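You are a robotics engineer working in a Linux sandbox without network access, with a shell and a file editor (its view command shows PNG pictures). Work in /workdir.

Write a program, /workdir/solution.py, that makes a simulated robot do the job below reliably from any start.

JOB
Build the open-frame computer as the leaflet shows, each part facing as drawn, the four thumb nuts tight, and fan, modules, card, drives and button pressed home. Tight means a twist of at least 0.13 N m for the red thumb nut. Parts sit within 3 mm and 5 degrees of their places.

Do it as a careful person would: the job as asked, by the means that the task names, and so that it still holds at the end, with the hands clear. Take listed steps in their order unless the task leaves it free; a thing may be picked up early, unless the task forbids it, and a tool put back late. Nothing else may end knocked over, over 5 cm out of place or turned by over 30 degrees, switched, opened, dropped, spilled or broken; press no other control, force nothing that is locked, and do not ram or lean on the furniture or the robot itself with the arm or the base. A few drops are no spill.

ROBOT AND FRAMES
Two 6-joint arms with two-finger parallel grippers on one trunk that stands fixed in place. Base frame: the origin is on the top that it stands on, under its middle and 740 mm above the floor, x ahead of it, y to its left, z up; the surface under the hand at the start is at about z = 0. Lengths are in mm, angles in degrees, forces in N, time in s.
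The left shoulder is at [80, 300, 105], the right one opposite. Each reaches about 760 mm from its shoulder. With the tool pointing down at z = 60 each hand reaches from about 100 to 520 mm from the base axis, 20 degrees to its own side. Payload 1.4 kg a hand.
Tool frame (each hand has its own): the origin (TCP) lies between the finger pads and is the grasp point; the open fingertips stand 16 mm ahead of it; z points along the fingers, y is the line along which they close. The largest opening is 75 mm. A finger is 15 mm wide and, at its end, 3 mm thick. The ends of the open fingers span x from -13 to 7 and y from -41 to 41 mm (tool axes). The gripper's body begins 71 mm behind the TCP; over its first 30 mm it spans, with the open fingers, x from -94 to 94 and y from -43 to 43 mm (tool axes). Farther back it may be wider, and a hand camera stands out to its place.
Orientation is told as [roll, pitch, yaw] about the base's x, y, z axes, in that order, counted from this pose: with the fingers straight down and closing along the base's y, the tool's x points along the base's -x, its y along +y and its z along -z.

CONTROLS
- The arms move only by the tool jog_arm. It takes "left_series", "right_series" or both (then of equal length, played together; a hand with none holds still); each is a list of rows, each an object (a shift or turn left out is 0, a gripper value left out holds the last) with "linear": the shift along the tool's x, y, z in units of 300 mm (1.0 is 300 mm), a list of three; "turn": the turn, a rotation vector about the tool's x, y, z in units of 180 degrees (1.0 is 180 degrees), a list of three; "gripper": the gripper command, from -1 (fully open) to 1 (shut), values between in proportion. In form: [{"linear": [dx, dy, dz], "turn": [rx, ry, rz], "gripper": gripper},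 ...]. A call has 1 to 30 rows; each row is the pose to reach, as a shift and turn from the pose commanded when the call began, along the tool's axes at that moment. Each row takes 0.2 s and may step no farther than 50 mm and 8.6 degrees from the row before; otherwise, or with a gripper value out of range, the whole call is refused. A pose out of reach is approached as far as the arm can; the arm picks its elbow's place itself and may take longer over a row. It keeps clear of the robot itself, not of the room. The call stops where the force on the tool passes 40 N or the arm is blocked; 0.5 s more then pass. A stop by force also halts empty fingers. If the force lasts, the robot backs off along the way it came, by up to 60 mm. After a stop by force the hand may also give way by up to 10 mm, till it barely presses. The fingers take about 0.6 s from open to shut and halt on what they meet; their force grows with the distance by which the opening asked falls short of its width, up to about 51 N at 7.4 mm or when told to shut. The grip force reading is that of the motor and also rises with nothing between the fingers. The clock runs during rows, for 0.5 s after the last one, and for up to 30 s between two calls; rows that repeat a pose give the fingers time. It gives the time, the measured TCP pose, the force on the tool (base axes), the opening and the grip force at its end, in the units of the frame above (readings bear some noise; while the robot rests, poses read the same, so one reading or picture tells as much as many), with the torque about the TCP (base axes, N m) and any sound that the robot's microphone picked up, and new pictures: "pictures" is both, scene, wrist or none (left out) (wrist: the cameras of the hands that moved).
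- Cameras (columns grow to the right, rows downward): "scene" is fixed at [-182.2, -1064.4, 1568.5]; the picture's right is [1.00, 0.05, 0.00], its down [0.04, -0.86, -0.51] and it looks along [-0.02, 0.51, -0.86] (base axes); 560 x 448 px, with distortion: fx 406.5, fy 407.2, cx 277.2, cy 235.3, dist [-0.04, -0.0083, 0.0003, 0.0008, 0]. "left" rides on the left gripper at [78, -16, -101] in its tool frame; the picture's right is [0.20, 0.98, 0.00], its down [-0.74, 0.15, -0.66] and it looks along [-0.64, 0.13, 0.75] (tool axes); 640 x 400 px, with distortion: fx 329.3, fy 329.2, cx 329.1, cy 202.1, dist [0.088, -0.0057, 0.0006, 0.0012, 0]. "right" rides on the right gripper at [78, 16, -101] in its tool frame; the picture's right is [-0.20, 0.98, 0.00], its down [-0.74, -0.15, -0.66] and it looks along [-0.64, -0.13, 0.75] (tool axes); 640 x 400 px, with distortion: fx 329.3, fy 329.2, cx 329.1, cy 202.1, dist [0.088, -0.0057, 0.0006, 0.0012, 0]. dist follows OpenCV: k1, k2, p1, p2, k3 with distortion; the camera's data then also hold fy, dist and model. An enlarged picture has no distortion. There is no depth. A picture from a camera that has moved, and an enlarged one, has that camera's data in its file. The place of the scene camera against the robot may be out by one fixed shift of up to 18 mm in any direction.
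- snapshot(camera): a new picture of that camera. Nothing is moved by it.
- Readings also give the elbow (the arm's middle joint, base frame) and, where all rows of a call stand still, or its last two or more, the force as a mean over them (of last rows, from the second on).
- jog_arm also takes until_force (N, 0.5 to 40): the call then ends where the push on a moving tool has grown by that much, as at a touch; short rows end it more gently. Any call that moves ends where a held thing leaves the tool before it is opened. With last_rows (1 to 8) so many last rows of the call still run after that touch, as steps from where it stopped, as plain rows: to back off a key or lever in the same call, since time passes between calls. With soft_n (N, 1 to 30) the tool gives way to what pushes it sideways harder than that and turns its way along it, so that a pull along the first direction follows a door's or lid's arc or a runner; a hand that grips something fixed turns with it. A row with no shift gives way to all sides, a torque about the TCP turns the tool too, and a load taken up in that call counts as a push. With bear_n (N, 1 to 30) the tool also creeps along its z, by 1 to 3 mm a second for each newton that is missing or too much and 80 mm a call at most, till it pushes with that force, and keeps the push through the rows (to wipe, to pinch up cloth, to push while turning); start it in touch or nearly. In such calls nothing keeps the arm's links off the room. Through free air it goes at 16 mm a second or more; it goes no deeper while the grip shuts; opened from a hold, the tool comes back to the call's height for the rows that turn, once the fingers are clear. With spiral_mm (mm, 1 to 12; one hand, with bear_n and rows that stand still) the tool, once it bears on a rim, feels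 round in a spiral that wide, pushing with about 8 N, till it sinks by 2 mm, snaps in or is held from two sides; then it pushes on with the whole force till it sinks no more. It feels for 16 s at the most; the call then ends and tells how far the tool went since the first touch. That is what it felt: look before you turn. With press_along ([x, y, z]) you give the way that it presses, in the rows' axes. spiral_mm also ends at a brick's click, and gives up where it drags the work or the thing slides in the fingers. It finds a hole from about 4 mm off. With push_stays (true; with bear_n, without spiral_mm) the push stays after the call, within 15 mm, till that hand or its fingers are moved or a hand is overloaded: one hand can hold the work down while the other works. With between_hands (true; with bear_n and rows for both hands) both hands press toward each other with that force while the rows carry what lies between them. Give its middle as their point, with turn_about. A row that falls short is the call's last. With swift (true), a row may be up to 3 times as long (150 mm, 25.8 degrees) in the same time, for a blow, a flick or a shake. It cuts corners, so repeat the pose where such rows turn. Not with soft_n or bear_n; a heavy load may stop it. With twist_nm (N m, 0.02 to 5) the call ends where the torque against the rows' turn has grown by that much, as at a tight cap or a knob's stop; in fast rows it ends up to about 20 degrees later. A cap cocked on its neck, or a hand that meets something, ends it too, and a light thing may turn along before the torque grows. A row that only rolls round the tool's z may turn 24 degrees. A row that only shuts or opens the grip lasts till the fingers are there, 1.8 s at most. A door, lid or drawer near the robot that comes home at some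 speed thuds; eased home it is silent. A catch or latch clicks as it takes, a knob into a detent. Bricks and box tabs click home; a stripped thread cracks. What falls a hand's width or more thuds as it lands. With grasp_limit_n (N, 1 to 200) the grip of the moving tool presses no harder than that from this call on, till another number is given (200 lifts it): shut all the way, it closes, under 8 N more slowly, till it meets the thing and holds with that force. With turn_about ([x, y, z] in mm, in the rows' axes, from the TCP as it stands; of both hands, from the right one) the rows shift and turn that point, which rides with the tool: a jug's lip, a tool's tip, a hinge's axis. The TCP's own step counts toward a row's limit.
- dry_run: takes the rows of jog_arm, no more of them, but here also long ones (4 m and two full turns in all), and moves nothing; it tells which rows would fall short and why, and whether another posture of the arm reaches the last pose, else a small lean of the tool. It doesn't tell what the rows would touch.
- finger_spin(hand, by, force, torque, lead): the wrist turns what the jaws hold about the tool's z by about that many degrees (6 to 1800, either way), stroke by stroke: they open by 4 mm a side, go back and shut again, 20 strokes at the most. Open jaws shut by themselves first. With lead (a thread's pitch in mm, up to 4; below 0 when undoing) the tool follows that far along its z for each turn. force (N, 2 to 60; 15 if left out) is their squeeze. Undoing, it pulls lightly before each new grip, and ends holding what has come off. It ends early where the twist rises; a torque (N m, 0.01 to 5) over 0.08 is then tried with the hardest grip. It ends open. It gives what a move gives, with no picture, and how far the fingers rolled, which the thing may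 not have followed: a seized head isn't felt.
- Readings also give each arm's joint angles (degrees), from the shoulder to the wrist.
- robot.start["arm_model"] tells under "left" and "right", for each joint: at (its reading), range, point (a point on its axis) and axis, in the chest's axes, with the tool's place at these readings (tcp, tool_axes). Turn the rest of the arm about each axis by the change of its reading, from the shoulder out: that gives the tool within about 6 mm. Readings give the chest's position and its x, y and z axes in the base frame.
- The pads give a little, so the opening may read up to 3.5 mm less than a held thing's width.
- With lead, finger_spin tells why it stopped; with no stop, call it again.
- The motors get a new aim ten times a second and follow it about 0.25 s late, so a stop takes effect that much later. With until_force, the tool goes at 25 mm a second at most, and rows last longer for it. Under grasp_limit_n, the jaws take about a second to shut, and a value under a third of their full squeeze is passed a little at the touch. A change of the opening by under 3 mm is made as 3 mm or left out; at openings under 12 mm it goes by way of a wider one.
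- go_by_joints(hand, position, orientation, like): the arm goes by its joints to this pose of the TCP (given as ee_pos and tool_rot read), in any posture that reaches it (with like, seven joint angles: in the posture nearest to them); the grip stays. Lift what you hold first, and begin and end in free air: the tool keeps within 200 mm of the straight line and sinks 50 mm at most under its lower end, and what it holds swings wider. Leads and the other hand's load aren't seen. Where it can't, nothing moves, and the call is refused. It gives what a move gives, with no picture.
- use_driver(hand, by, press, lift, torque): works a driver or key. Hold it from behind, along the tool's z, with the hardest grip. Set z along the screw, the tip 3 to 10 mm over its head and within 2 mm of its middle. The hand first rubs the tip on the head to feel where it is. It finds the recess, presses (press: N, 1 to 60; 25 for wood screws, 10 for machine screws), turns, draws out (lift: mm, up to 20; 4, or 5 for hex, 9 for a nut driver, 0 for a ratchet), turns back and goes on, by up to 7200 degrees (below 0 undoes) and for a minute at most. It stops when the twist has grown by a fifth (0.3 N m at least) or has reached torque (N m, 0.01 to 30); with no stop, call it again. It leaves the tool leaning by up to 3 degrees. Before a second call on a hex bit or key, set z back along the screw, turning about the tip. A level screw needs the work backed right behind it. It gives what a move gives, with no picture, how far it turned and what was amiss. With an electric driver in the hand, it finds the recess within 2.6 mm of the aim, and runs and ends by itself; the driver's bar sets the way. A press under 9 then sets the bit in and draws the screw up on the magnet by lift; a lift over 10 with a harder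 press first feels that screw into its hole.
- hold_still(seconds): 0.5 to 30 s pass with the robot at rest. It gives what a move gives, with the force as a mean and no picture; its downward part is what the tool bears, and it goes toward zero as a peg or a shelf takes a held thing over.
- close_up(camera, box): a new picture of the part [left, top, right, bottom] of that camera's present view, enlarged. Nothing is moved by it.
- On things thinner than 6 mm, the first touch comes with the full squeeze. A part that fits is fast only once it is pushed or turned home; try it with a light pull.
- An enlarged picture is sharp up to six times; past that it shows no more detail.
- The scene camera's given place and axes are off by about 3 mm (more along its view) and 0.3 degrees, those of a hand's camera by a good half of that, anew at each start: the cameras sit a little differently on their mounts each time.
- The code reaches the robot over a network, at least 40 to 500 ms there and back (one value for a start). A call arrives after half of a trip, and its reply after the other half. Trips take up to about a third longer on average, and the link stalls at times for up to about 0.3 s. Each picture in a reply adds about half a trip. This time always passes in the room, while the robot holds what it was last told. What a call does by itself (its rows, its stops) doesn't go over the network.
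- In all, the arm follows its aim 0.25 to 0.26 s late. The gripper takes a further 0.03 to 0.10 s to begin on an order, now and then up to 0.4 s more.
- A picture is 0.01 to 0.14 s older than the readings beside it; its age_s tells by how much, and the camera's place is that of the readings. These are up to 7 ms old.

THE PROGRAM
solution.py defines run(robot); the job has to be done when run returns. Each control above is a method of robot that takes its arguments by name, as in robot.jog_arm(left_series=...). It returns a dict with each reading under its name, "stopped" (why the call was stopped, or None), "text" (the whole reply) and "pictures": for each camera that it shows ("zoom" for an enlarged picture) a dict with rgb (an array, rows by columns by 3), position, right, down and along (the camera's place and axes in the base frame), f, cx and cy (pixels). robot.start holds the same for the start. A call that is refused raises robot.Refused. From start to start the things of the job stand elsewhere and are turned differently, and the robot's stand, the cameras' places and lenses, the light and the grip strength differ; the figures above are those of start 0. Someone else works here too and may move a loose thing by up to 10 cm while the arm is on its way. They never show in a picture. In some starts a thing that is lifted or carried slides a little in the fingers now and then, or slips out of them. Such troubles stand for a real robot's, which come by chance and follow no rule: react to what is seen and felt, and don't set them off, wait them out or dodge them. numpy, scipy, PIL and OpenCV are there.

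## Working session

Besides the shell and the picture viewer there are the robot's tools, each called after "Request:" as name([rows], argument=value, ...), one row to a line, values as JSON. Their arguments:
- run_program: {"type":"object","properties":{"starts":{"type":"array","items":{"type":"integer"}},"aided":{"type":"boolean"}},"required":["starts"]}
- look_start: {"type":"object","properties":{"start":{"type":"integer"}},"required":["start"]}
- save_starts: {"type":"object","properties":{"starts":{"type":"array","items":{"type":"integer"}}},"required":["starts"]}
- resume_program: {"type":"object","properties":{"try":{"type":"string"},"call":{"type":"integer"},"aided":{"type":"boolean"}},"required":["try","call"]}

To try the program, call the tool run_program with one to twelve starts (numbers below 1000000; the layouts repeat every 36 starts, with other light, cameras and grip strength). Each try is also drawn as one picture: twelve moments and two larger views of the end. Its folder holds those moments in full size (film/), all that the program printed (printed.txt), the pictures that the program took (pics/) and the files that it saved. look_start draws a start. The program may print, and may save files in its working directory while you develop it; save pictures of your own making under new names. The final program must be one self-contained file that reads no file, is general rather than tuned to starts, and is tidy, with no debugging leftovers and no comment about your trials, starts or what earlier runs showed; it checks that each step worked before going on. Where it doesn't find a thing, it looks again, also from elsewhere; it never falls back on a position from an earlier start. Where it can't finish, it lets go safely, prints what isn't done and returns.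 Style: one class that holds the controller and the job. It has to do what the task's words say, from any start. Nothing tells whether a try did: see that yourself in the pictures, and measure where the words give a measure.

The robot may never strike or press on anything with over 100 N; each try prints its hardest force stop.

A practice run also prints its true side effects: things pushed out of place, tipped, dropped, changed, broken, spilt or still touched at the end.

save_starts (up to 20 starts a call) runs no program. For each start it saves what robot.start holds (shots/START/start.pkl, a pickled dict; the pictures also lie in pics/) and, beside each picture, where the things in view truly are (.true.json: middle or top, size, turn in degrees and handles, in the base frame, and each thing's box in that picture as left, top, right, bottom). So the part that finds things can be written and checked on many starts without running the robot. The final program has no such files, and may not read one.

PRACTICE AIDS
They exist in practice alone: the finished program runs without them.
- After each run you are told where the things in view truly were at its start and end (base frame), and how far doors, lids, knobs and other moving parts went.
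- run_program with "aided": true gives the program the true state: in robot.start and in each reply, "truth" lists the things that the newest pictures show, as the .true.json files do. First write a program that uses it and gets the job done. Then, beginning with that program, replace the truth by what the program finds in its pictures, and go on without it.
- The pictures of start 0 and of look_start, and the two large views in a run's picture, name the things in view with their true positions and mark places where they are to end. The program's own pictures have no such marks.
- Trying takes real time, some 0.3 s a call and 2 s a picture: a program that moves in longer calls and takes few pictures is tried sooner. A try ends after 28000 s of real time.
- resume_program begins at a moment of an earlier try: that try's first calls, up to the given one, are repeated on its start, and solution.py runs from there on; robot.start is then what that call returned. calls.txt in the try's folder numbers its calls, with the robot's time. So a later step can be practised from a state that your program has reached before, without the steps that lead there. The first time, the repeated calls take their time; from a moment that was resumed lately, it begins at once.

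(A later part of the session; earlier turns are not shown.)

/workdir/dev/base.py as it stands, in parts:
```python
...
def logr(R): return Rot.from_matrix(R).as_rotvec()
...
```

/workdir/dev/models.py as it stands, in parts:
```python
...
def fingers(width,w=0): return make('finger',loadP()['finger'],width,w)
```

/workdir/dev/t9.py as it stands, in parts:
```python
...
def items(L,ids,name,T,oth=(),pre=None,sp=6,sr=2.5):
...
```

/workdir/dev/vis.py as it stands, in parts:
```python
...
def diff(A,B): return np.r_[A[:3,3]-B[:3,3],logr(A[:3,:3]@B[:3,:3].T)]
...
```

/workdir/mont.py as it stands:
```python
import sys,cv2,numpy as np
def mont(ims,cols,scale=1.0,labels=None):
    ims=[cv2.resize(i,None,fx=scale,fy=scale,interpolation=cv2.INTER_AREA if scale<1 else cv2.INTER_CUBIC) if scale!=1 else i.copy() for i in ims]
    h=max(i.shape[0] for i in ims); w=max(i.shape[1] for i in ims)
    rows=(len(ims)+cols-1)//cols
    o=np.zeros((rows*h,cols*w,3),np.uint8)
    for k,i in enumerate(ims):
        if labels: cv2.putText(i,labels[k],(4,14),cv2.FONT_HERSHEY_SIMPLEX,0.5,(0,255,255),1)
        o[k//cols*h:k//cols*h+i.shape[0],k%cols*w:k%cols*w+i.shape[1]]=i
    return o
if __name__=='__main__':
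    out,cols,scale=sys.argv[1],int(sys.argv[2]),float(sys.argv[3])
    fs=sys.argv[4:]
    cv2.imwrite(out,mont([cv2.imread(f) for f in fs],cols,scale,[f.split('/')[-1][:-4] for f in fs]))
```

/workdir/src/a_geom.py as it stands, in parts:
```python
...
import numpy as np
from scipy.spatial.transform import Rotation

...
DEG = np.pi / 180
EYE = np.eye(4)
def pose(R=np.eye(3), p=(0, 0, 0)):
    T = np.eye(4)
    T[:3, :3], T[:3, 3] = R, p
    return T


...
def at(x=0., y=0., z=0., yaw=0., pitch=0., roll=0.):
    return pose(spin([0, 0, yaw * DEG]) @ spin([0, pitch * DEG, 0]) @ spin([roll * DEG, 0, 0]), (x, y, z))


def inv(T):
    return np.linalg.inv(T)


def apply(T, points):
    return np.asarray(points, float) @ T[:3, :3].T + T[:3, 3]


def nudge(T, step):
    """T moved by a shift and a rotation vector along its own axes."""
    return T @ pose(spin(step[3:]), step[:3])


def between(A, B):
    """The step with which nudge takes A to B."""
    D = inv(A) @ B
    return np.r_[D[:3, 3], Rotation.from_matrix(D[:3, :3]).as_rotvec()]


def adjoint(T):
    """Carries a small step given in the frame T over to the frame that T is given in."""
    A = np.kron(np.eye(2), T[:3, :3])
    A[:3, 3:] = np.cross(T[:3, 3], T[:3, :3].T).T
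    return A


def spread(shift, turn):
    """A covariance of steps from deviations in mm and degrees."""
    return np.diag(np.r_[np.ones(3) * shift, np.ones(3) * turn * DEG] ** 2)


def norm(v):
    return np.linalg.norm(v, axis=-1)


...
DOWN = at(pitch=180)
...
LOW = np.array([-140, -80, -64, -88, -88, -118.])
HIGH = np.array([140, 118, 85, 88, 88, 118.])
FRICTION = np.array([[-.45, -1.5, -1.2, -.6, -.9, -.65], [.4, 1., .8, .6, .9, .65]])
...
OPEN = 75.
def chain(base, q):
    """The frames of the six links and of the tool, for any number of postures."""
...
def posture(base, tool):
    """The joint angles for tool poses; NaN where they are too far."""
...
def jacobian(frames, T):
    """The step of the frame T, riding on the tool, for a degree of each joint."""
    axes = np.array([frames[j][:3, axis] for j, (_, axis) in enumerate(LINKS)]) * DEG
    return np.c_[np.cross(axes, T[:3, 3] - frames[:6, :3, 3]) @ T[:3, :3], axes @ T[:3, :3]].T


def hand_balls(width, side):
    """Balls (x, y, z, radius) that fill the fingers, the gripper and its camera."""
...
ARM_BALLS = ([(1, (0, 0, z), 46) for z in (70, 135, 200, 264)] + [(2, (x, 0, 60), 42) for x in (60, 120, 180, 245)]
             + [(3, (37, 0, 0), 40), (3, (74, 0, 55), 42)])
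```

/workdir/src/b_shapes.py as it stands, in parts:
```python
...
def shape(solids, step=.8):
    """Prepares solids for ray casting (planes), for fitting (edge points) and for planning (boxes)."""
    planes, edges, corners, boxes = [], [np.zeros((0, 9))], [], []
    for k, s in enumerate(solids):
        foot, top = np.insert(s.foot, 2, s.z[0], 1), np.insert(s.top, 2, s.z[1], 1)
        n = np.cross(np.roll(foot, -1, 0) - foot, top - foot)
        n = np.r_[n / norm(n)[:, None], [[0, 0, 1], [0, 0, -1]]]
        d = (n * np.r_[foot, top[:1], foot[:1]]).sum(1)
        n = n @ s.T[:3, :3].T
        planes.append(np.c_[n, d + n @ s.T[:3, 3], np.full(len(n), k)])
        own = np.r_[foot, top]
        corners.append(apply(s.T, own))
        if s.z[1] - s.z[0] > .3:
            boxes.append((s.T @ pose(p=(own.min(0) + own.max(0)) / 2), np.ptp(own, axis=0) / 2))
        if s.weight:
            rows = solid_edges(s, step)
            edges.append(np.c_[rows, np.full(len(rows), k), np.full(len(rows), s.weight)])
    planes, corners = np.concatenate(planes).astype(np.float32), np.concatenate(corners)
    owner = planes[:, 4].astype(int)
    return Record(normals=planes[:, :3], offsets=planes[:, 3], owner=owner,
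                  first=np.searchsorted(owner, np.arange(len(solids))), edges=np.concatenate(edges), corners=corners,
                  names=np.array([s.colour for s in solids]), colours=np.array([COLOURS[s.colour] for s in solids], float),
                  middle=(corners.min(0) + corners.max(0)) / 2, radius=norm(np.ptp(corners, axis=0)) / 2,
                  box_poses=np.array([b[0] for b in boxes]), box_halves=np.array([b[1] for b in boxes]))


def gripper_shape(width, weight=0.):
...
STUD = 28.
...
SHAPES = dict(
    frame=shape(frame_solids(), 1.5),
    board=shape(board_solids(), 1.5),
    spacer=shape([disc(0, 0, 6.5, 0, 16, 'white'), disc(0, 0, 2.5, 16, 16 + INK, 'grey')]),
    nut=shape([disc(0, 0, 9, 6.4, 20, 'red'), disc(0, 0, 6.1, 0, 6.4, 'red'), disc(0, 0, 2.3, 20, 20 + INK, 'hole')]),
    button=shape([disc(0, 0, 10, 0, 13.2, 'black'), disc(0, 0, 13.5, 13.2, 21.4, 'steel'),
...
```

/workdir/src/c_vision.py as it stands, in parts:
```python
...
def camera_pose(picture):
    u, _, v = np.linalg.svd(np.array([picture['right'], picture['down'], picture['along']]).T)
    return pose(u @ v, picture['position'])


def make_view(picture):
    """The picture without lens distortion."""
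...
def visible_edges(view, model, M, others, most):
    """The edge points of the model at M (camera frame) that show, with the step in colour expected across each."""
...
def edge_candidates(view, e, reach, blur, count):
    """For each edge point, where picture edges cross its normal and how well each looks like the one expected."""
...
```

```bash
cd /workdir/src; python - <<'E'
import pickle,numpy as np
L=pickle.load(open('../runs/009_start21/log.pkl','rb'))
for i in(32,33,56,57): print({k:v for k,v in L[i].items() if k in('position','along','right','f','cx','cy','age_s')},L[i]['T'][:3,3])
import sys;sys.path.insert(0,'../dev')
from base import *
for p in L[32:80:6]:
    M=inv(p['T'])@pose(np.array([p['right'],p['down'],p['along']]).T,p['position']);print(np.r_[M[:3,3],np.degrees(logr(M[:3,:3]))])
d=pickle.load(open('../shots/4/start.pkl','rb'));print(d['text'][:1500])
E
cat > d_parts.py <<'E'
# ---------------------------------------------------------------- how each part is handled

PAD = 9.
ANY_YAW = range(0, 360, 15)


def grips(width, yaws, spots, leans, extra=0.):
    """Tool poses in a part's frame that put the pads on these spots, closing across the part's y turned by each yaw."""
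    return [Record(T=at(x, y, z + .05 * abs(lean), yaw, lean) @ DOWN @ at(z=-PAD), width=width, lean=lean,
                   cost=extra + cost + (lean / 25) ** 2)
            for yaw in yaws for x, y, z, cost in spots for lean in leans]


def part(all_grips, turns, play, rise, mouth, push, stands):
    """turns: the yaws that look alike; play: room beside each finger; rise: the lift that frees it; mouth: how far it
    goes into its place; push: the force that seats it; stands: whether it can be put down on the table."""
    return Record(grips=all_grips, turns=[at(yaw=yaw) for yaw in turns], round=len(turns) > 4, play=play, rise=rise,
                  mouth=mouth, push=push, stands=stands)


LEANS = range(-60, 61, 10)
PARTS = dict(
    spacer=part(grips(13, ANY_YAW, [(0, 0, 10, 0)], LEANS), ANY_YAW, 8, 12, STUD, 3, True),
    nut=part(grips(18, ANY_YAW, [(0, 0, 14.5, 0)], LEANS), ANY_YAW, 8, 12, 10.4, 3, True),
    button=part(grips(27, ANY_YAW, [(0, 0, 21.5, 0)], LEANS), ANY_YAW, 8, 12, 13.2, 25, True),
    chip=part(grips(38, range(0, 360, 90), [(0, 0, 5.8, 0)], range(-30, 31, 5)), [0], 6, 10, 2.7, 2, False),
    sink=part(grips(56, (0, 180), [(0, 0, 22, 0)], LEANS) + grips(55, (90, 270), [(0, 0, 23, 0)], LEANS, .5),
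              (0, 180), 8, 12, 16.4, 4, True),
    fan=part(grips(56, range(0, 360, 90), [(0, 0, 10, 0)], LEANS), range(0, 360, 90), 8, 12, 6.6, 20, True),
    module=part(grips(6.6, (0, 180), [(x, 0, 26, abs(x) / 20) for x in range(-54, 55, 18)], LEANS), [0], 7, 14, 6, 28, False),
    card=part(grips(16.3, (90, 270), [(0, y, 58, abs(y) / 20) for y in range(-54, 55, 18)], LEANS), [0], 9, 18, 9, 28, False),
    drive=part(grips(6.8, (90, 270), [(0, y, z, abs(y) / 20 + (88 - z) / 40) for y, z in
                                      ((0, 88), (-12, 88), (12, 88), (-24, 88), (24, 88), (-24, 66), (24, 66))], LEANS),
               [0], 7, 26, 24, 25, False),
    board=part(grips(43, (0, 180), [(14, 63.8, 12, 0)], range(-30, 31, 10)), [0], 6, 20, STUD - 16, 4, False),
)

E
cat > e_ctrl.py <<'E'
OFFSET, GIVE, SAG, BASE, TOOL, DRIFT = (slice(k, k + 6) for k in range(0, 36, 6))
DRIFT_COV = spread(.45, .13)
RESTING = spread([25, 25, .3], [.15, .15, 10])


class Builder:
    """The controller and the job."""

    def __init__(self, robot):
        self.robot, self.reply = robot, robot.start
        self.rng = np.random.default_rng(0)
        self.cov = np.zeros((0, 0))
        self.things = []
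        self.arms = [self.make_arm('left', 1), self.make_arm('right', -1)]

    # ------------------------------------------------------------ readings and estimates

    def make_arm(self, name, side):
        arm = Record(name=name, side=side, home=at(60, 300 * side, 105), errors=np.zeros(36), friction=FRICTION.copy(),
                     held=None, grip=None, shut=False, parked=False, synced=False, width=OPEN)
        arm.errors[GIVE] = [-.38, -.07, -.06, -.13, -.15, -.16]
        cov = np.diag(np.r_[1.5, 2, 2.5, 3, 2.5, 4, .06, .03, .03, .05, .04, .04, .01, .3, .5, .8, .5, 1, np.zeros(18)] ** 2)
        cov[BASE, BASE], cov[TOOL, TOOL], cov[DRIFT, DRIFT] = spread([8, 6, 4], [.6, 1, .4]), spread(.8, .3), DRIFT_COV
        arm.states = self.add_states(cov)
        reading = self.reading(arm)
        arm.read = arm.cmd = posture(arm.home, reading)
        arm.mount = arm.told_mount = inv(reading) @ camera_pose(self.reply['pictures'][name])
        return arm

    def add_states(self, cov):
        n = len(self.cov)
        self.cov = np.pad(self.cov, (0, len(cov)))
        self.cov[n:, n:] = cov
        return slice(n, n + len(cov))

    def add_thing(self, kind, T, cov):
        thing = Record(kind=kind, shape=SHAPES[kind], T=T, holder=None, fitted=False, states=self.add_states(cov))
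        self.things.append(thing)
        return thing

    def restart(self, thing, T, cov, holder=None):
        """Gives a thing a new pose, in the room or in a hand, and forgets what was known of it."""
        self.cov[thing.states] = self.cov[:, thing.states] = 0
        self.cov[thing.states, thing.states] = cov
        thing.T, thing.holder = T, holder

    def all_of(self, kind):
        return [thing for thing in self.things if thing.kind == kind]

    def reading(self, arm):
        return at(*self.reply[arm.name + '_ee_pos'], *self.reply[arm.name + '_tool_rot'][::-1]) @ DOWN

    def call(self, control, **arguments):
        self.reply = getattr(self.robot, control)(**arguments)
        for arm in self.arms:
            arm.width = self.reply[arm.name + '_gripper_width']
            self.note_reading(arm, self.reading(arm))
        return self.reply

    def note_reading(self, arm, reading):
        """The part of an arm's error that no parameter explains is forgotten as the arm moves on."""
        read = posture(arm.home, reading)
        keep = np.exp(-np.abs(read - arm.read).sum() / 40)
        k = slice(arm.states.stop - 6, arm.states.stop)
        self.cov[k] *= keep
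        self.cov[:, k] *= keep
        self.cov[k, k] += (1 - keep ** 2) * DRIFT_COV
        arm.errors[DRIFT] *= keep
        arm.read = read

    def lever(self, arm, q):
        """How hard the hand's weight pulls on each joint."""
        frames = chain(arm.home, q)
        return jacobian(frames, pose(p=apply(frames[6], (-35, 0, -110))))[2] / DEG / 300

    def joints(self, arm):
        x = arm.errors
        return arm.read + x[OFFSET] + x[GIVE] * (arm.cmd - arm.read) + x[SAG] * self.lever(arm, arm.read)

    def frames(self, arm, q):
        frames = chain(nudge(arm.home, arm.errors[BASE]), q)
        frames[..., 6, :, :] = frames[..., 6, :, :] @ nudge(EYE, arm.errors[TOOL] + arm.errors[DRIFT])
        return frames

    def tool(self, arm):
        return self.frames(arm, self.joints(arm))[6]

    def solve(self, arm, tool):
        return posture(nudge(arm.home, arm.errors[BASE]), tool @ inv(nudge(EYE, arm.errors[TOOL] + arm.errors[DRIFT])))

    def where(self, thing):
        return thing.T if thing.holder is None else self.tool(thing.holder) @ thing.T

    def sensitivity(self, arm, T):
        """How a frame that rides on the arm's tool depends on all the states."""
        H = np.zeros((6, len(self.cov)))
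        if arm is not None:
            frames = self.frames(arm, self.joints(arm))
            J, tool = jacobian(frames, T), adjoint(inv(T) @ frames[6])
            H[:, arm.states] = np.c_[J, J * (arm.cmd - arm.read), J * self.lever(arm, arm.read),
                                     adjoint(inv(T) @ arm.home), tool, tool]
        return H

    def correct(self, H, info, pull):
        """The Kalman update for a measurement given by its information matrix and vector."""
        gain = self.cov @ H.T @ inv(np.eye(len(H)) + info @ H @ self.cov @ H.T)
        change = gain @ pull
        self.cov -= gain @ info @ H @ self.cov
        self.cov = (self.cov + self.cov.T) / 2
        for arm in self.arms:
            arm.errors += change[arm.states]
        for thing in self.things:
            thing.T = nudge(thing.T, change[thing.states])

    # ------------------------------------------------------------ looking

    def take(self, arm, point=None, size=60.):
        """A picture from the arm's camera; with a point, an enlarged one that is so many mm wide there."""
        if point is None:
            picture = self.robot.snapshot(camera=arm.name)['pictures'][arm.name]
        else:
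            wide, X = self.robot.start['pictures'][arm.name], apply(inv(self.tool(arm) @ arm.mount), point)
            whole = np.array(wide['rgb'].shape[1::-1])
            half = whole / 2 * np.clip(wide['f'] * size / max(X[2], 1) / whole[0], 1 / 6, 1)
            slope = X[:2] / max(X[2], 1)
            middle = np.clip(wide['f'] * slope * (1 + wide['dist'][0] * slope @ slope) + [wide['cx'], wide['cy']],
                             half, whole - half)
            picture = self.robot.close_up(camera=arm.name, box=np.r_[middle - half, middle + half].tolist())['pictures']['zoom']
        self.note_reading(arm, camera_pose(picture) @ inv(arm.told_mount))
        view = make_view(picture)
        view.arm, view.gripper = arm, gripper_shape(arm.width)
        view.up = (self.tool(arm) @ arm.mount)[2, :3]
        return view

    def scene(self, view, without=None):
        """All that is known, in the frame of the view's camera."""
        seen = inv(self.tool(view.arm) @ view.arm.mount)
        return ([(view.gripper, inv(view.arm.mount))]
                + [(thing.shape, seen @ self.where(thing)) for thing in self.things if thing is not without])

    def measure(self, view, thing, least=.33):
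        """Fits a thing to a view, and learns from it if the fit is good. Returns the fit, or None if too little shows."""
        arm, W = view.arm, self.where(thing)
        H = self.sensitivity(thing.holder, W) - self.sensitivity(arm, W)
        H[:, thing.states] += np.eye(6)
        cov = H @ self.cov @ H.T + spread(.2, .1)
        found = fit(view, thing.shape, inv(self.tool(arm) @ arm.mount) @ W, cov, self.scene(view, thing), self.rng)
        if found is None or found.count < 20:
            return None
        found.good = found.score > least + 2 / found.count and found.surprise < 60
        if found.good:
            eye = apply(inv(found.M), (0, 0, 0))
            ray = np.r_[eye * norm(eye) * .3 / view.f / thing.shape.radius, 0, 0, 0]
            floor = spread(.12, 10 / thing.shape.radius) + np.outer(ray, ray)
            soften = inv(np.eye(6) + found.info @ floor)
            self.correct(H, soften @ found.info, soften @ (found.info + inv(cov)) @ found.step)
        return found

    def look(self, arm, things, point=None, size=60.):
        view = self.take(arm, point, size)
        return [self.measure(view, thing) for thing in things]

    def calibrate_mount(self, arm):
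        """Finds where the camera sits from the outline of the open fingers."""
        view = self.take(arm, apply(self.tool(arm), (0, 0, -4)), 115)
        found = fit(view, gripper_shape(arm.width, 1.), inv(arm.mount), spread(2, .1), [], self.rng)
        if found is not None and found.score > .4:
            arm.mount = inv(found.M)
        return found is not None and found.score > .4

    # ------------------------------------------------------------ room to move

    def slack(self, arm, q):
        """Degrees left to the nearest joint limit."""
        both = np.stack([q, q - arm.errors[OFFSET]])
        return np.nan_to_num(np.minimum(both - LOW, HIGH - both).min((0, -1)), nan=-99)

    def balls(self, arm, q, width, load=None):
        """Balls that fill the arm, its hand and a load (shape, pose in the hand), for each posture."""
        frames = self.frames(arm, np.reshape(q, (-1, 6)))
        hand = hand_balls(width, arm.side)
        if load is not None:
            hand = np.r_[hand, np.insert(apply(load[1], load[0].hull), 3, 0, 1)]
        links = np.stack([(frames[:, link] @ np.r_[p, 1.])[:, :3] for link, p, _ in ARM_BALLS], 1)
        centres = np.concatenate([links, hand[:, :3] @ frames[:, 6, :3, :3].transpose(0, 2, 1) + frames[:, 6, None, :3, 3]], 1)
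        return centres, np.r_[[r for _, _, r in ARM_BALLS], hand[:, 3]]

    def obstacles(self, arm, moved=(), other=None):
        """Boxes round all that the arm must not touch. moved: pairs of a thing and another pose for it, or None."""
        poses, halves = [[at(z=-50), at(-20, 0, 400)]], [[(2000, 2000, 50), (55, 55, 400)]]
        for each in self.arms:
            poses.append([each.home @ at(z=-55)])
            halves.append([(50, 50, 70)])
        for thing in self.things:
            T = next((T for one, T in moved if one is thing), None if thing.holder is arm else self.where(thing))
            if T is not None:
                poses.append(T @ thing.shape.box_poses)
                halves.append(thing.shape.box_halves)
        partner = self.partner(arm)
        centres, radii = self.balls(partner, *(other or (self.joints(partner), partner.width)))
        return Record(poses=np.concatenate(poses), halves=np.concatenate(halves), centres=centres[0], radii=radii)

    def partner(self, arm):
        return self.arms[arm is self.arms[0]]

    def clearance(self, arm, q, width, room, load=None):
        """The narrowest gap between the arm and the obstacles, up to 30 mm, for each posture."""
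        gaps = []
        centres, radii = self.balls(arm, q, width, load)
        R, n = room.poses[:, :3, :3], len(ARM_BALLS)
        origins = np.einsum('bi,bij->bj', room.poses[:, :3, 3], R)
        for points in centres:
            gap = min(30, (cdist(points[n:], points[:3]) - radii[n:, None] - radii[:3]).min(),
                      (cdist(points, room.centres) - radii[:, None] - room.radii).min())
            for group in (slice(1, n), slice(n, None)):
                X, r = points[group], radii[group]
                middle = X.mean(0)
                near = norm(np.maximum(np.abs(middle @ R - origins) - room.halves, 0)) < (norm(X - middle) + r).max() + gap
                if near.any():
                    outside = np.abs(X @ R[near] - origins[near, None]) - room.halves[near, None]
                    gap = min(gap, (norm(np.maximum(outside, 0)) + np.minimum(outside.max(-1), 0) - r).min())
            gaps.append(gap)
        return np.array(gaps)

    def load(self, arm):
        return None if arm.held is None else (arm.held.shape, arm.held.T)

    def route(self, arm, goal, width):
        """Postures that lead to the goal with room to spare, or None."""
        start, room, load = self.joints(arm), self.obstacles(arm), self.load(arm)
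        ends = self.frames(arm, np.array([start, goal]))[:, 6, :3, 3]
        tight = self.clearance(arm, [start, goal], width, room, load)

        def free(a, b, margin):
            q = np.linspace(a, b, int(np.abs((b - a) * [8, 8, 6, 4.5, 3.5, 2]).sum() / 14) + 2)
            away = cdist(self.frames(arm, q)[:, 6, :3, 3], ends)
            need = np.minimum((np.minimum(tight * .7, tight - 1.5) + .25 * away).min(1), margin)
            order = self.rng.permutation(len(q))
            return all((self.clearance(arm, q[k], width, room, load) >= need[k]).all()
                       for k in np.array_split(order, len(q) // 6 + 1))

        def raised(q):
            T = self.frames(arm, q)[6]
            lifted = self.solve(arm, at(z=self.rng.uniform(20, 110)) @ T)
            if self.rng.random() < .5 or self.slack(arm, lifted) < 2:
                lifted = q + self.rng.uniform([-8, -35, -20, -30, -8, -15], [8, 0, 25, 10, 8, 15]) * self.rng.uniform(.2, 1.3)
            return np.clip(lifted, LOW + 8, HIGH - 8)

        for margin in (22, 14, 8):
            if free(start, goal, margin):
                return [goal]
            trees = [[[start]], [[goal]]]
            for attempt in range(70):
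                grow, far = trees[attempt % 2], trees[1 - attempt % 2]
                branch = grow[self.rng.integers(len(grow)) if attempt > 12 else 0]
                q = raised(branch[-1] + (far[0][0] - branch[-1]) * self.rng.choice([0, 0, .5 * self.rng.random()]))
                if free(branch[-1], q, margin):
                    grow.append(branch + [q])
                    for twig in sorted(far, key=lambda twig: norm(twig[-1] - q))[:3]:
                        if free(q, twig[-1], margin):
                            path = grow[-1] + twig[::-1]
                            return (path[::-1] if attempt % 2 else path)[1:]
        return None

    # ------------------------------------------------------------ moving

    def drive(self, arm, commands, **options):
        """Sends joint commands as rows. Returns whether all of them ran."""
        arm.parked, dense, last = False, [], arm.cmd
        for q in commands:
            step = between(*chain(arm.home, [last, q])[:, 6])
            dense += list(np.linspace(last, q, int(max(norm(step[:3]) / 45, norm(step[3:]) / DEG / 7.5)) + 2)[1:])
            last = q
        for k in range(0, len(dense), 30):
            origin = chain(arm.home, arm.cmd)[6]
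            steps = [between(origin, T) for T in chain(arm.home, dense[k:k + 30])[:, 6]]
            rows = [dict(linear=(s[:3] / 300).tolist(), turn=(s[3:] / np.pi).tolist()) for s in steps]
            arm.cmd = dense[k:k + 30][-1]
            if self.call('jog_arm', **{arm.name + '_series': rows}, **options)['stopped']:
                arm.cmd, arm.synced = arm.read, False
                return False
        return True

    def sync(self, arm):
        """Makes the commanded pose known again; only in free air."""
        T = chain(arm.home, arm.cmd)[6]
        angles = Rotation.from_matrix((T @ DOWN)[:3, :3]).as_euler('xyz', degrees=True)
        self.call('go_by_joints', hand=arm.name, position=T[:3, 3].tolist(), orientation=angles.tolist())
        arm.synced = True

    def set_fingers(self, arm, width, **options):
        value = float(np.clip(1 - 2 * width / OPEN, -1, 1))
        self.call('jog_arm', **{arm.name + '_series': [dict(gripper=value)]}, **options)

    def commands(self, arm, path):
        """The commands that drag the joints along a path against their friction."""
        q, cmd, x, out = self.joints(arm), arm.cmd, arm.errors, []
        for goal in path:
            going = np.abs(goal - q) > .08
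            lag = np.where(goal > q, arm.friction[1], arm.friction[0])
            cmd = np.where(going, goal - x[OFFSET] - x[SAG] * self.lever(arm, goal) + (1 - x[GIVE]) * lag, cmd)
            q = np.where(going, goal, q)
            out.append(np.clip(cmd, LOW, HIGH))
        return out

    def follow(self, arm, postures, speed=28., rest=2):
        """Goes through postures at up to so many mm a row, slowly at both ends."""
        knots = np.array([self.joints(arm)] + list(postures))
        fine = np.concatenate([np.linspace(a, b, 12, endpoint=False) for a, b in zip(knots, knots[1:])] + [knots[-1:]])
        tools = chain(arm.home, fine)[:, 6]
        strides = np.maximum(norm(np.diff(tools[:, :3, 3], axis=0)), 3.5 * norm(np.diff(tools[:, :3, :3], axis=0).reshape(-1, 9)) / DEG)
        along, marks = np.r_[0, np.cumsum(strides + 1e-6)], [0.]
        while marks[-1] < along[-1]:
            marks.append(marks[-1] + min(speed, 6 + .7 * marks[-1], 2.5 + .4 * (along[-1] - marks[-1])))
        path = np.stack([np.interp(marks[1:], along, column) for column in fine.T], 1)
        commands = self.commands(arm, path)
        return self.drive(arm, commands + commands[-1:] * rest)

    def slide(self, arm, goal, speed=8., rest=2):
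        """Takes the tool straight to a pose."""
        T = self.tool(arm)
        step = between(T, goal)
        q = self.solve(arm, np.array([nudge(T, step * u) for u in np.linspace(0, 1, int(norm(step[:3]) / 8) + 2)[1:]]))
        q = q[np.cumprod(self.slack(arm, q) > -3) > 0]
        return len(q) > 0 and self.follow(arm, q, speed, rest)

    def travel(self, arm, goal, width=None):
        """Takes the arm to a posture by a free way."""
        if not arm.synced:
            self.sync(arm)
        path = self.route(arm, goal, max(arm.width, width or 0))
        return path is not None and self.follow(arm, path)

    def settle(self, arm, T, goal, allowed, tries=8):
        """Small moves of the fewest joints till the frame T on the tool is at the goal, to within what is allowed
        along and about its axes (mm, degrees)."""
        allowed = np.array(allowed) * [1, 1, 1, DEG, DEG, DEG]
        subsets = np.array(list(itertools.product((0, 1), repeat=6))[1:])
        for attempt in range(tries + 1):
            frames = self.frames(arm, self.joints(arm))
            error = between(frames[6] @ T, goal) / allowed
            if np.abs(error).max() < 1 or attempt == tries:
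                return np.abs(error).max() < 1
            J = jacobian(frames, frames[6] @ T) / allowed[:, None] * subsets[:, None]
            moves = np.linalg.solve(J.transpose(0, 2, 1) @ J + .1 * np.eye(6), (error @ J)[..., None])
            cost = (((J @ moves)[..., 0] - error) ** 2).sum(1) + .1 ** 2 * (J ** 2).sum((1, 2))
            move, lag, before = moves[cost.argmin(), :, 0], arm.cmd - arm.read, arm.read
            edge = np.where(move > 0, arm.friction[1], arm.friction[0])
            taut = lag / edge > .75
            cmd = arm.cmd + move + np.where(taut | (move == 0), 0, .9 * edge - lag)
            if not self.drive(arm, [np.clip(cmd, LOW, HIGH)] * 3):
                return False
            slid = (arm.read - before) * np.sign(move) > .2
            for j in np.flatnonzero(slid):
                row = int(move[j] > 0)
                arm.friction[row, j] += .3 * (np.clip((arm.cmd - arm.read)[j] / FRICTION[row, j], .4, 2) * FRICTION[row, j] - arm.friction[row, j])

    def park(self, arm):
        if not arm.parked:
            arm.parked = self.travel(arm, np.array([45. * arm.side, -20, 25, 65, 0, 0]))

E
python - <<'E'
s=open('a_geom.py').read().replace("from scipy.spatial.transform import Rotation","from scipy.spatial.distance import cdist\nfrom scipy.spatial.transform import Rotation");open('a_geom.py','w').write(s)
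s=open('b_shapes.py').read()
s=s.replace("""    owner = planes[:, 4].astype(int)
""","""    owner = planes[:, 4].astype(int)
    hull = np.concatenate([apply(T, list(itertools.product(*(np.linspace(-h, h, int(h / 9) + 2) for h in half))))
                           for T, half in sorted(boxes, key=lambda b: -np.sort(b[1])[1:].prod())[:3]])
""").replace("corners=corners,\n","hull=hull,\n");open('b_shapes.py','w').write(s)
E
cat > /workdir/mk.sh <<'E'
#!/bin/bash
cd /workdir/src; cat [a-z]_*.py > /workdir/dev/core.py
E
chmod +x /workdir/mk.sh; /workdir/mk.sh; cd ../dev; python - <<'E'
from core import *
np.set_printoptions(precision=1,suppress=True)
b=at(60,300,105);print(chain(b,[45,-20,25,65,0,0])[6])
q=np.array([10,20,-10,60,5,30.]);print(posture(b,chain(b,q)[6]))
for z in(160,180,200,220):
  for lean in(0,10,20,30):
    print(z,lean,[(r,) for r in range(100,500,25) if np.all((q:=posture(b,at(60+r,300,z,0,-lean)@at(yaw=90)@DOWN))>LOW+5) and np.all(q<HIGH-5)][::4])
print({k:(len(s.hull),len(s.edges)) for k,s in SHAPES.items()})
E
```

```text
{'position': array([ 441.5, -112.3,  194.3]), 'right': array([-0.8266, -0.5401, -0.1584]), 'along': array([ 0.0804,  0.1655, -0.9829]), 'f': 329.3, 'cx': 329.1, 'cy': 202.1, 'age_s': 0.021} [454.6 -96.1  65.9]
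{'position': array([ 442. , -111.6,  196.3]), 'right': array([-0.8227, -0.548 , -0.1517]), 'along': array([ 0.0798,  0.1528, -0.985 ]), 'f': 1701.8, 'cx': 334.9, 'cy': 636.0, 'age_s': 0.044} [454.6 -96.1  65.9]
{'position': array([190.9,  -5.5, 207.4]), 'right': array([0.5594, 0.8148, 0.1525]), 'along': array([ 0.3836, -0.0913, -0.919 ]), 'f': 329.3, 'cx': 329.1, 'cy': 202.1, 'age_s': 0.05} [235.5 -14.3  87. ]
{'position': array([192.3,  -2.9, 208.7]), 'right': array([0.5793, 0.8029, 0.141 ]), 'along': array([ 0.3719, -0.1064, -0.9221]), 'f': 1627.6, 'cx': 273.8, 'cy': 579.0, 'age_s': 0.05} [235.5 -14.3  87. ]
[  78.61   14.59 -102.61  -29.3   -35.57   96.37]
[ 77.04  13.2  -99.95 -30.06 -36.03  95.43]
[ 77.45  18.86 -99.63 -29.28 -37.04  97.77]
[  77.92   13.77 -101.53  -29.65  -35.49   95.9 ]
[  77.47   18.87 -101.02  -28.94  -36.74   98.02]
[  77.46   13.97 -100.43  -29.89  -35.92   95.67]
[  77.55   18.96 -100.44  -29.2   -36.84   97.9 ]
[ 77.44  12.75 -99.89 -29.57 -36.17  95.39]
time: 0.0
left_ee_pos: [398.6, 293.8, 112.5]
left_tool_rot: [-0.7, 0.4, 0.3]
left_force: [0.3, 0.9, 0.7]
left_ft_torque: [-0.01, -0.02, 0.0]
left_gripper_width: 74.9
left_grip_force: 0.1
left_joint angles: [0.6, 25.2, 0.0, 76.7, 78.5, 89.3, 0.9]
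left_elbow: [192.1, 299.0, 344.1]
right_ee_pos: [398.6, -293.3, 120.9]
right_tool_rot: [0.8, 1.1, -0.2]
right_force: [0.0, 0.8, -0.3]
right_ft_torque: [0.03, -0.01, -0.04]
right_gripper_width: 74.9
right_grip_force: 0.0
right_joint angles: [0.7, 25.9, 0.0, 73.8, 81.4, 89.2, 0.9]
right_elbow: [195.0, -298.0, 343.0]
chest position: [0.1, -0.1, 105.0]
chest axes: [[1.0, 0.0, 0.0], [0.0, 1.0, 0.0], [0.0, 0.0, 1.0]]
[[ -0.7  -0.7   0.2 215.5]
 [ -0.7   0.7   0.2 455.5]
 [ -0.3   0.   -0.9 150.6]
 [  0.    0.    0.    1. ]]
[ 10.  20. -10.  60.   5.  30.]
160 0 []
160 10 [(175,), (275,), (375,)]
160 20 [(125,), (225,), (325,), (425,)]
160 30 [(125,), (225,), (325,), (425,)]
180 0 []
180 10 [(200,), (300,), (400,)]
180 20 [(150,), (250,), (350,), (450,)]
180 30 [(150,), (250,), (350,), (450,)]
200 0 []
200 10 [(275,)]
200 20 [(175,), (275,), (375,), (475,)]
200 30 [(150,), (250,), (350,), (450,)]
220 0 []
220 10 []
220 20 [(200,), (300,), (400,)]
220 30 [(175,), (275,), (375,), (475,)]
{'frame': (552, 2770), 'board': (348, 4356), 'spacer': (8, 162), 'nut': (26, 306), 'button': (54, 576), 'chip': (50, 752), 'sink': (129, 1560), 'fan': (50, 974), 'module': (102, 1048), 'card': (144, 2386), 'drive': (78, 1318), 'chip_stand': (50, 496), 'module_stand': (100, 1160), 'card_stand': (80, 976), 'drive_stand': (126, 956), 'board_stand': (240, 0), 'leaflet': (900, 964)}
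```

```bash
cd /workdir/src; cat > f_find.py <<'E'
    # ------------------------------------------------------------ finding the parts

    def survey(self, arm, roll):
        """Sweeps the camera over the arm's half of the table."""
        swings = np.arange(-100, 101, 28.5) * arm.side * np.sign(roll)
        for swing in swings:
            T = arm.home @ at(yaw=swing) @ at(285 - 45 * (abs(swing) > 60), 0, 75, 0, -16) @ at(yaw=roll * arm.side) @ DOWN
            if self.travel(arm, self.solve(arm, T)):
                self.discover(self.take(arm))

    def begin(self):
        for arm in self.arms:
            self.sync(arm)
            self.calibrate_mount(arm)
            self.slide(arm, at(-50, 0, 45) @ self.tool(arm), 15)
            self.set_fingers(arm, 0)
            self.park(arm)
        for arm in self.arms:
            for roll in (-85, 85):
                self.survey(arm, roll)
            self.park(arm)

E
sed -i 's/np.array(\[45. \* arm.side, -20, 25, 65, 0, 0\])/np.array([45. * arm.side, -14, 0, 80, 0, 0])/' e_ctrl.py; ../mk.sh; cd ../dev; cat > harness.py <<'E'
import sys,time,pickle,os
sys.path.insert(0,'/workdir/dev')
import core
from core import *
np.set_printoptions(precision=2,suppress=True,linewidth=220)
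NAMES={'open frame':('frame',PLATE_Z-23),'green motherboard':('board',21.6-36),'white spacer':('spacer',-8),'red thumb nut':('nut',-10),'start button':('button',-12),'cpu chip':('chip',-2),
 'heat sink':('sink',-18),'heat sink fan':('fan',-8),'ram module':('module',-17),'graphics card':('card',-38),'solid-state drive':('drive',-50),'chip stand':('chip_stand',-7),
 'module stand':('module_stand',-5),'card stand':('card_stand',-8),'drive stand':('drive_stand',-11),'computer leaflet':('leaflet',-133)}
def tpose(t):
    k,dz=NAMES[t['name']];c=t['centre'];return k,at(c[0],c[1],c[2]+dz,t['yaw'])
def ypr(T): return np.r_[T[:3,3],Rotation.from_matrix(T[:3,:3]).as_euler('ZYX',degrees=True)]
def dd(s): return np.r_[s[:3],s[3:]/DEG]
def overlay(view,items,others,s=1.):
    o=(255*(view.rgb[...,::-1]/255.)**.75).astype(np.uint8);o=cv2.resize(o,None,fx=s,fy=s,interpolation=cv2.INTER_CUBIC) if s!=1 else o.copy()
    for m,M in items:
        e=visible_edges(view,m,M,[x for x in others if not np.allclose(x[1],M,atol=4) or x[0] is not m],900)
        if not len(e.u): continue
        off,q=edge_candidates(view,e,3,.8,3);good=(q*(np.abs(off)<1.3)).max(1)>.3
        for u,g in zip(e.u,good): cv2.circle(o,tuple(np.round(((u+.5)*s-.5)*8).astype(int)),6,(0,255,255) if g else (255,0,255),-1,cv2.LINE_AA,3)
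    return o
class Spy:
    def __init__(s,r): s.r=r;s.start=r.start;s.Refused=r.Refused;s.truth=r.start.get('truth');s.n=0;s.t={};s.time=0
    def __getattr__(s,name):
        f=getattr(s.r,name)
        def g(**k):
            t=time.time();o=f(**k);s.n+=1;s.t[name]=s.t.get(name,0)+time.time()-t;s.time=o.get('time',s.time)
            if o.get('pictures'): s.truth=o.get('truth')
            if o.get('stopped'): print('  STOP',s.n,name,o['stopped'])
            for l in o.get('text','').split('\n'):
                if l and not l.startswith(('time','left_','right_','chest','stopped')) and not o.get('pictures'): print('  #',s.n,l[:300])
            return o
        return g
class Dev(Builder):
    cheat=False;verbose=0
    def __init__(s,robot):
        s.views=[];s.t0=time.time();s.tm={};super().__init__(Spy(robot))
    def say(s,*a): print(f'[{s.robot.n} {s.robot.time:.0f}s {time.time()-s.t0:.0f}r]',*a,flush=True)
    def take(s,arm,point=None,size=60.):
        v=super().take(arm,point,size);v.no=len(s.views);v.truth=s.robot.truth
        s.views.append(dict(jpg=cv2.imencode('.png',v.rgb)[1],f=v.f,centre=v.centre,valid=np.packbits(v.valid),arm=arm.name,width=arm.width,mount=arm.mount,read=arm.read,cmd=arm.cmd,up=v.up,call=s.robot.n,truth=v.truth,fits=[],
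            camera=s.tool(arm)@arm.mount,things=[(t.kind,s.where(t)) for t in s.things]))
        return v
    def measure(s,view,thing,*a,**k):
        t=time.time();prior=inv(s.tool(view.arm)@view.arm.mount)@s.where(thing);f=super().measure(view,thing,*a,**k);s.tm['fit']=s.tm.get('fit',0)+time.time()-t
        r=s.views[view.no];r['camera']=s.tool(view.arm)@view.arm.mount;r['things']=[(t.kind,s.where(t)) for t in s.things]
        if f is not None:
            r['fits'].append((thing.kind,f.M,float(f.score),bool(f.good),prior))
            if s.verbose>1 or (s.verbose and not f.good): print(f'    v{view.no} {thing.kind} score {f.score:.2f} n {f.count:.0f} sur {f.surprise:.0f} step',dd(f.step),'' if f.good else 'BAD')
        return f
    def route(s,*a,**k):
        t=time.time();p=super().route(*a,**k);s.tm['route']=s.tm.get('route',0)+time.time()-t
        if p is None: s.say('NO ROUTE',a[0].name,s.joints(a[0]),a[1])
        return p
    def discover(s,view,*a,**k):
        if not s.cheat: return super().discover(view,*a,**k)
        for t in view.truth or []:
            if t['name'] not in NAMES: continue
            k,T=tpose(t)
            if not any(o.kind==k and norm(o.T[:2,3]-T[:2,3])<15 for o in s.things):
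                s.add_thing(k,T,spread([1,1,3 if k=='frame' else .3],[3,.3,1] if k=='module' else [.15,2 if k=='card' else .15,1]) if k!='leaflet' else spread(10,3))
        for t in sorted(s.things,key=lambda t:-t.shape.radius):
            if t.kind!='leaflet': s.measure(view,t)
    def truth_of(s,kind): return [tpose(t)[1] for t in s.robot.truth or [] if t['name'] in NAMES and NAMES[t['name']][0]==kind]
    def dump(s):
        pickle.dump(dict(views=s.views,things=[(t.kind,s.where(t)) for t in s.things],errors=[a.errors for a in s.arms]),open('log.pkl','wb'))
        s.say('times',{k:round(v) for k,v in {**s.robot.t,**s.tm}.items()})
def load_view(r):
    rgb=cv2.imdecode(r['jpg'],1);v=Record(rgb=rgb,f=r['f'],centre=r['centre'],valid=np.unpackbits(r['valid'])[:rgb.size//3].reshape(rgb.shape[:2])>0,blurred={},up=r['up'])
    v.gripper=gripper_shape(r['width']);v.scene=[(v.gripper,inv(r['mount']))]+[(SHAPES[k],inv(r['camera'])@T) for k,T in r['things']];return v
E
cat > /workdir/see.py <<'E'
# see.py RUN cols scale ids...  (ids: n, a-b; 'c' prefix picks by call range; plain=1 env hides overlay)
import sys,glob;sys.path.insert(0,'/workdir/dev')
from harness import *
from mont import mont
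D=pickle.load(open(glob.glob('/workdir/runs/'+sys.argv[1]+'*')[0]+'/log.pkl','rb'));ids=[];V=D['views']
for a in sys.argv[4:]:
    if a[0]=='c': lo,hi=map(int,a[1:].split('-'));ids+=[i for i,r in enumerate(V) if lo<=r['call']<=hi]
    elif a[0]=='-': ids+=list(range(len(V)))[int(a):]
    else: ids+=list(range(int(a.split('-')[0]),int(a.split('-')[-1])+1))
ims=[];lab=[]
for i in ids:
    r=V[i];v=load_view(r);items=[(SHAPES[f[0]],f[1]) for f in r['fits']] if not os.environ.get('all') else v.scene[1:]
    ims.append(np.ascontiguousarray(overlay(v,[] if os.environ.get('plain') else items,v.scene)[::-1,::-1]));lab.append(f"{i} c{r['call']} {r['arm'][0]} "+' '.join(f"{f[0][:4]}{f[2]:.2f}{'' if f[3] else '!'}" for f in r['fits'][:5]))
cv2.imwrite('/tmp/m.png',mont(ims,int(sys.argv[2]),float(sys.argv[3]),lab))
E
cat > /workdir/solution.py <<'E'
import sys; sys.path.insert(0,'/workdir/dev')
from harness import *
def run(robot):
    b=Dev(robot);b.cheat=True;b.verbose=0
    try:
        b.begin()
        for a in b.arms: print(a.name,a.errors.reshape(6,6)[[0,1,2]].ravel(),dd(a.errors[BASE]),dd(a.errors[TOOL]),(inv(a.mount)@a.told_mount)[:3,3])
        print(len(b.things),ypr(b.all_of('frame')[0].T))
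    finally: b.dump()
E
```

```text
(no output)
```

Request:
run_program(starts=[21], aided=true)

```text
start 21: the program ran to its end; ended at 164 s after 80 calls; force stops 0; side effects: none; picture: runs/010_start21/film.png
truly, at the start (base frame, mm): open frame middle [304.0, 52.0, 23.0], turned -88.0 degrees; green motherboard middle [305.0, 353.0, 36.0], turned -89.0 degrees; white spacer middle [496.0, -165.0, 8.0], turned 57.0 degrees; white spacer middle [415.0, -162.0, 8.0], turned 138.0 degrees; red thumb nut middle [393.0, -204.0, 10.0], turned -73.0 degrees; red thumb nut middle [389.0, -319.0, 10.0], turned -37.0 degrees; heat sink fan middle [272.0, 607.0, 8.0], turned 88.0 degrees; ram module middle [529.0, 335.0, 21.0], turned -121.0 degrees; ram module middle [562.0, 315.0, 21.0], turned -121.0 degrees; graphics card middle [280.0, -466.0, 42.0], turned -117.0 degrees; solid-state drive middle [409.0, 527.0, 54.0], turned -111.0 degrees; solid-state drive middle [423.0, 565.0, 54.0], turned -111.0 degrees; start button middle [483.0, -120.0, 12.0], turned 91.0 degrees; module stand middle [546.0, 325.0, 5.0], turned -121.0 degrees; card stand middle [283.0, -469.0, 8.0], turned -117.0 degrees; drive stand middle [416.0, 546.0, 11.0], turned -111.0 degrees
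truly, at the end (base frame, mm): open frame middle [304.0, 52.0, 23.0], turned -88.0 degrees; green motherboard middle [305.0, 353.0, 36.0], turned -89.0 degrees; heat sink fan middle [272.0, 607.0, 8.0], turned 88.0 degrees; ram module middle [529.0, 335.0, 21.0], turned -121.0 degrees; ram module middle [562.0, 315.0, 21.0], turned -121.0 degrees; graphics card middle [280.0, -466.0, 42.0], turned -117.0 degrees; card stand middle [283.0, -469.0, 8.0], turned -117.0 degrees; drive stand middle [416.0, 546.0, 11.0], turned -111.0 degrees; module stand middle [546.0, 325.0, 5.0], turned -121.0 degrees
.0, -40.0]
  # 32 left joints allow a turn about the tool's z of: [210.0, -40.0]
  # 34 left joints allow a turn about the tool's z of: [210.0, -30.0]
  # 36 left joints allow a turn about the tool's z of: [210.0, -30.0]
  # 38 left joints allow a turn about the tool's z of: [210.0, -30.0]
  # 40 left joints allow a turn about the tool's z of: [210.0, -40.0]
  # 42 left joints allow a turn about the tool's z of: [220.0, -30.0]
  # 44 left joints allow a turn about the tool's z of: [130.0, -120.0]
  # 45 left joints allow a turn about the tool's z of: [130.0, -120.0]
  # 46 right joints allow a turn about the tool's z of: [210.0, -40.0]
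  # 48 right joints allow a turn about the tool's z of: [210.0, -40.0]
  # 50 right joints allow a turn about the tool's z of: [210.0, -40.0]
  # 52 right joints allow a turn about the tool's z of: [210.0, -40.0]
  # 54 right joints allow a turn about the tool's z of: [200.0, -40.0]
  # 56 right joints allow a turn about the tool's z of: [200.0, -40.0]
  # 58 right joints allow a turn about the tool's z of: [210.0, -40.0]
  # 60 right joints allow a turn about the tool's z of: [10.0, -40.0]
  # 62 right joints allow a turn about the tool's z of: [90.0, -170.0]
  # 63 right joints allow a turn about the tool's z of: [30.0, -80.0]
  # 65 right joints allow a turn about the tool's z of: [40.0, -210.0]
  # 67 right joints allow a turn about the tool's z of: [30.0, -210.0]
  # 69 right joints allow a turn about the tool's z of: [40.0, -210.0]
  # 71 right joints allow a turn about the tool's z of: [40.0, -210.0]
  # 73 right joints allow a turn about the tool's z of: [40.0, -210.0]
  # 75 right joints allow a turn about the tool's z of: [40.0, -210.0]
  # 77 right joints allow a turn about the tool's z of: [40.0, -210.0]
  # 79 right joints allow a turn about the tool's z of: [120.0, -130.0]
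  # 80 right joints allow a turn about the tool's z of: [120.0, -130.0]
left [ 0.19 -0.08 -0.11 -0.72 -0.28  2.8  -0.37 -0.07 -0.04 -0.05 -0.15 -0.15  0.   -0.17  0.02 -0.01  0.03 -0.04] [-4.72 -1.   -1.64  0.14 -0.61 -0.04] [ 1.01 -0.02  0.07  0.11 -0.07  0.03] [ 0.39 -0.18 -0.06]
right [-0.23  0.93  0.35  2.1   1.05 -2.29 -0.38 -0.06 -0.03 -0.07 -0.19 -0.13  0.    0.19 -0.01 -0.21  0.04 -0.21] [ 9.09  0.29 -1.49 -0.1  -1.28 -0.07] [ 0.56  0.63  0.07  0.06 -0.09 -0.12] [ 0.61 -0.77 -2.4 ]
24 [303.39  51.79  15.22 -88.2   -0.05   0.1 ]
[80 164s 61r] times {'go_by_joints': 0, 'close_up': 1, 'jog_arm': 30, 'snapshot': 18, 'route': 1, 'fit': 8}
```

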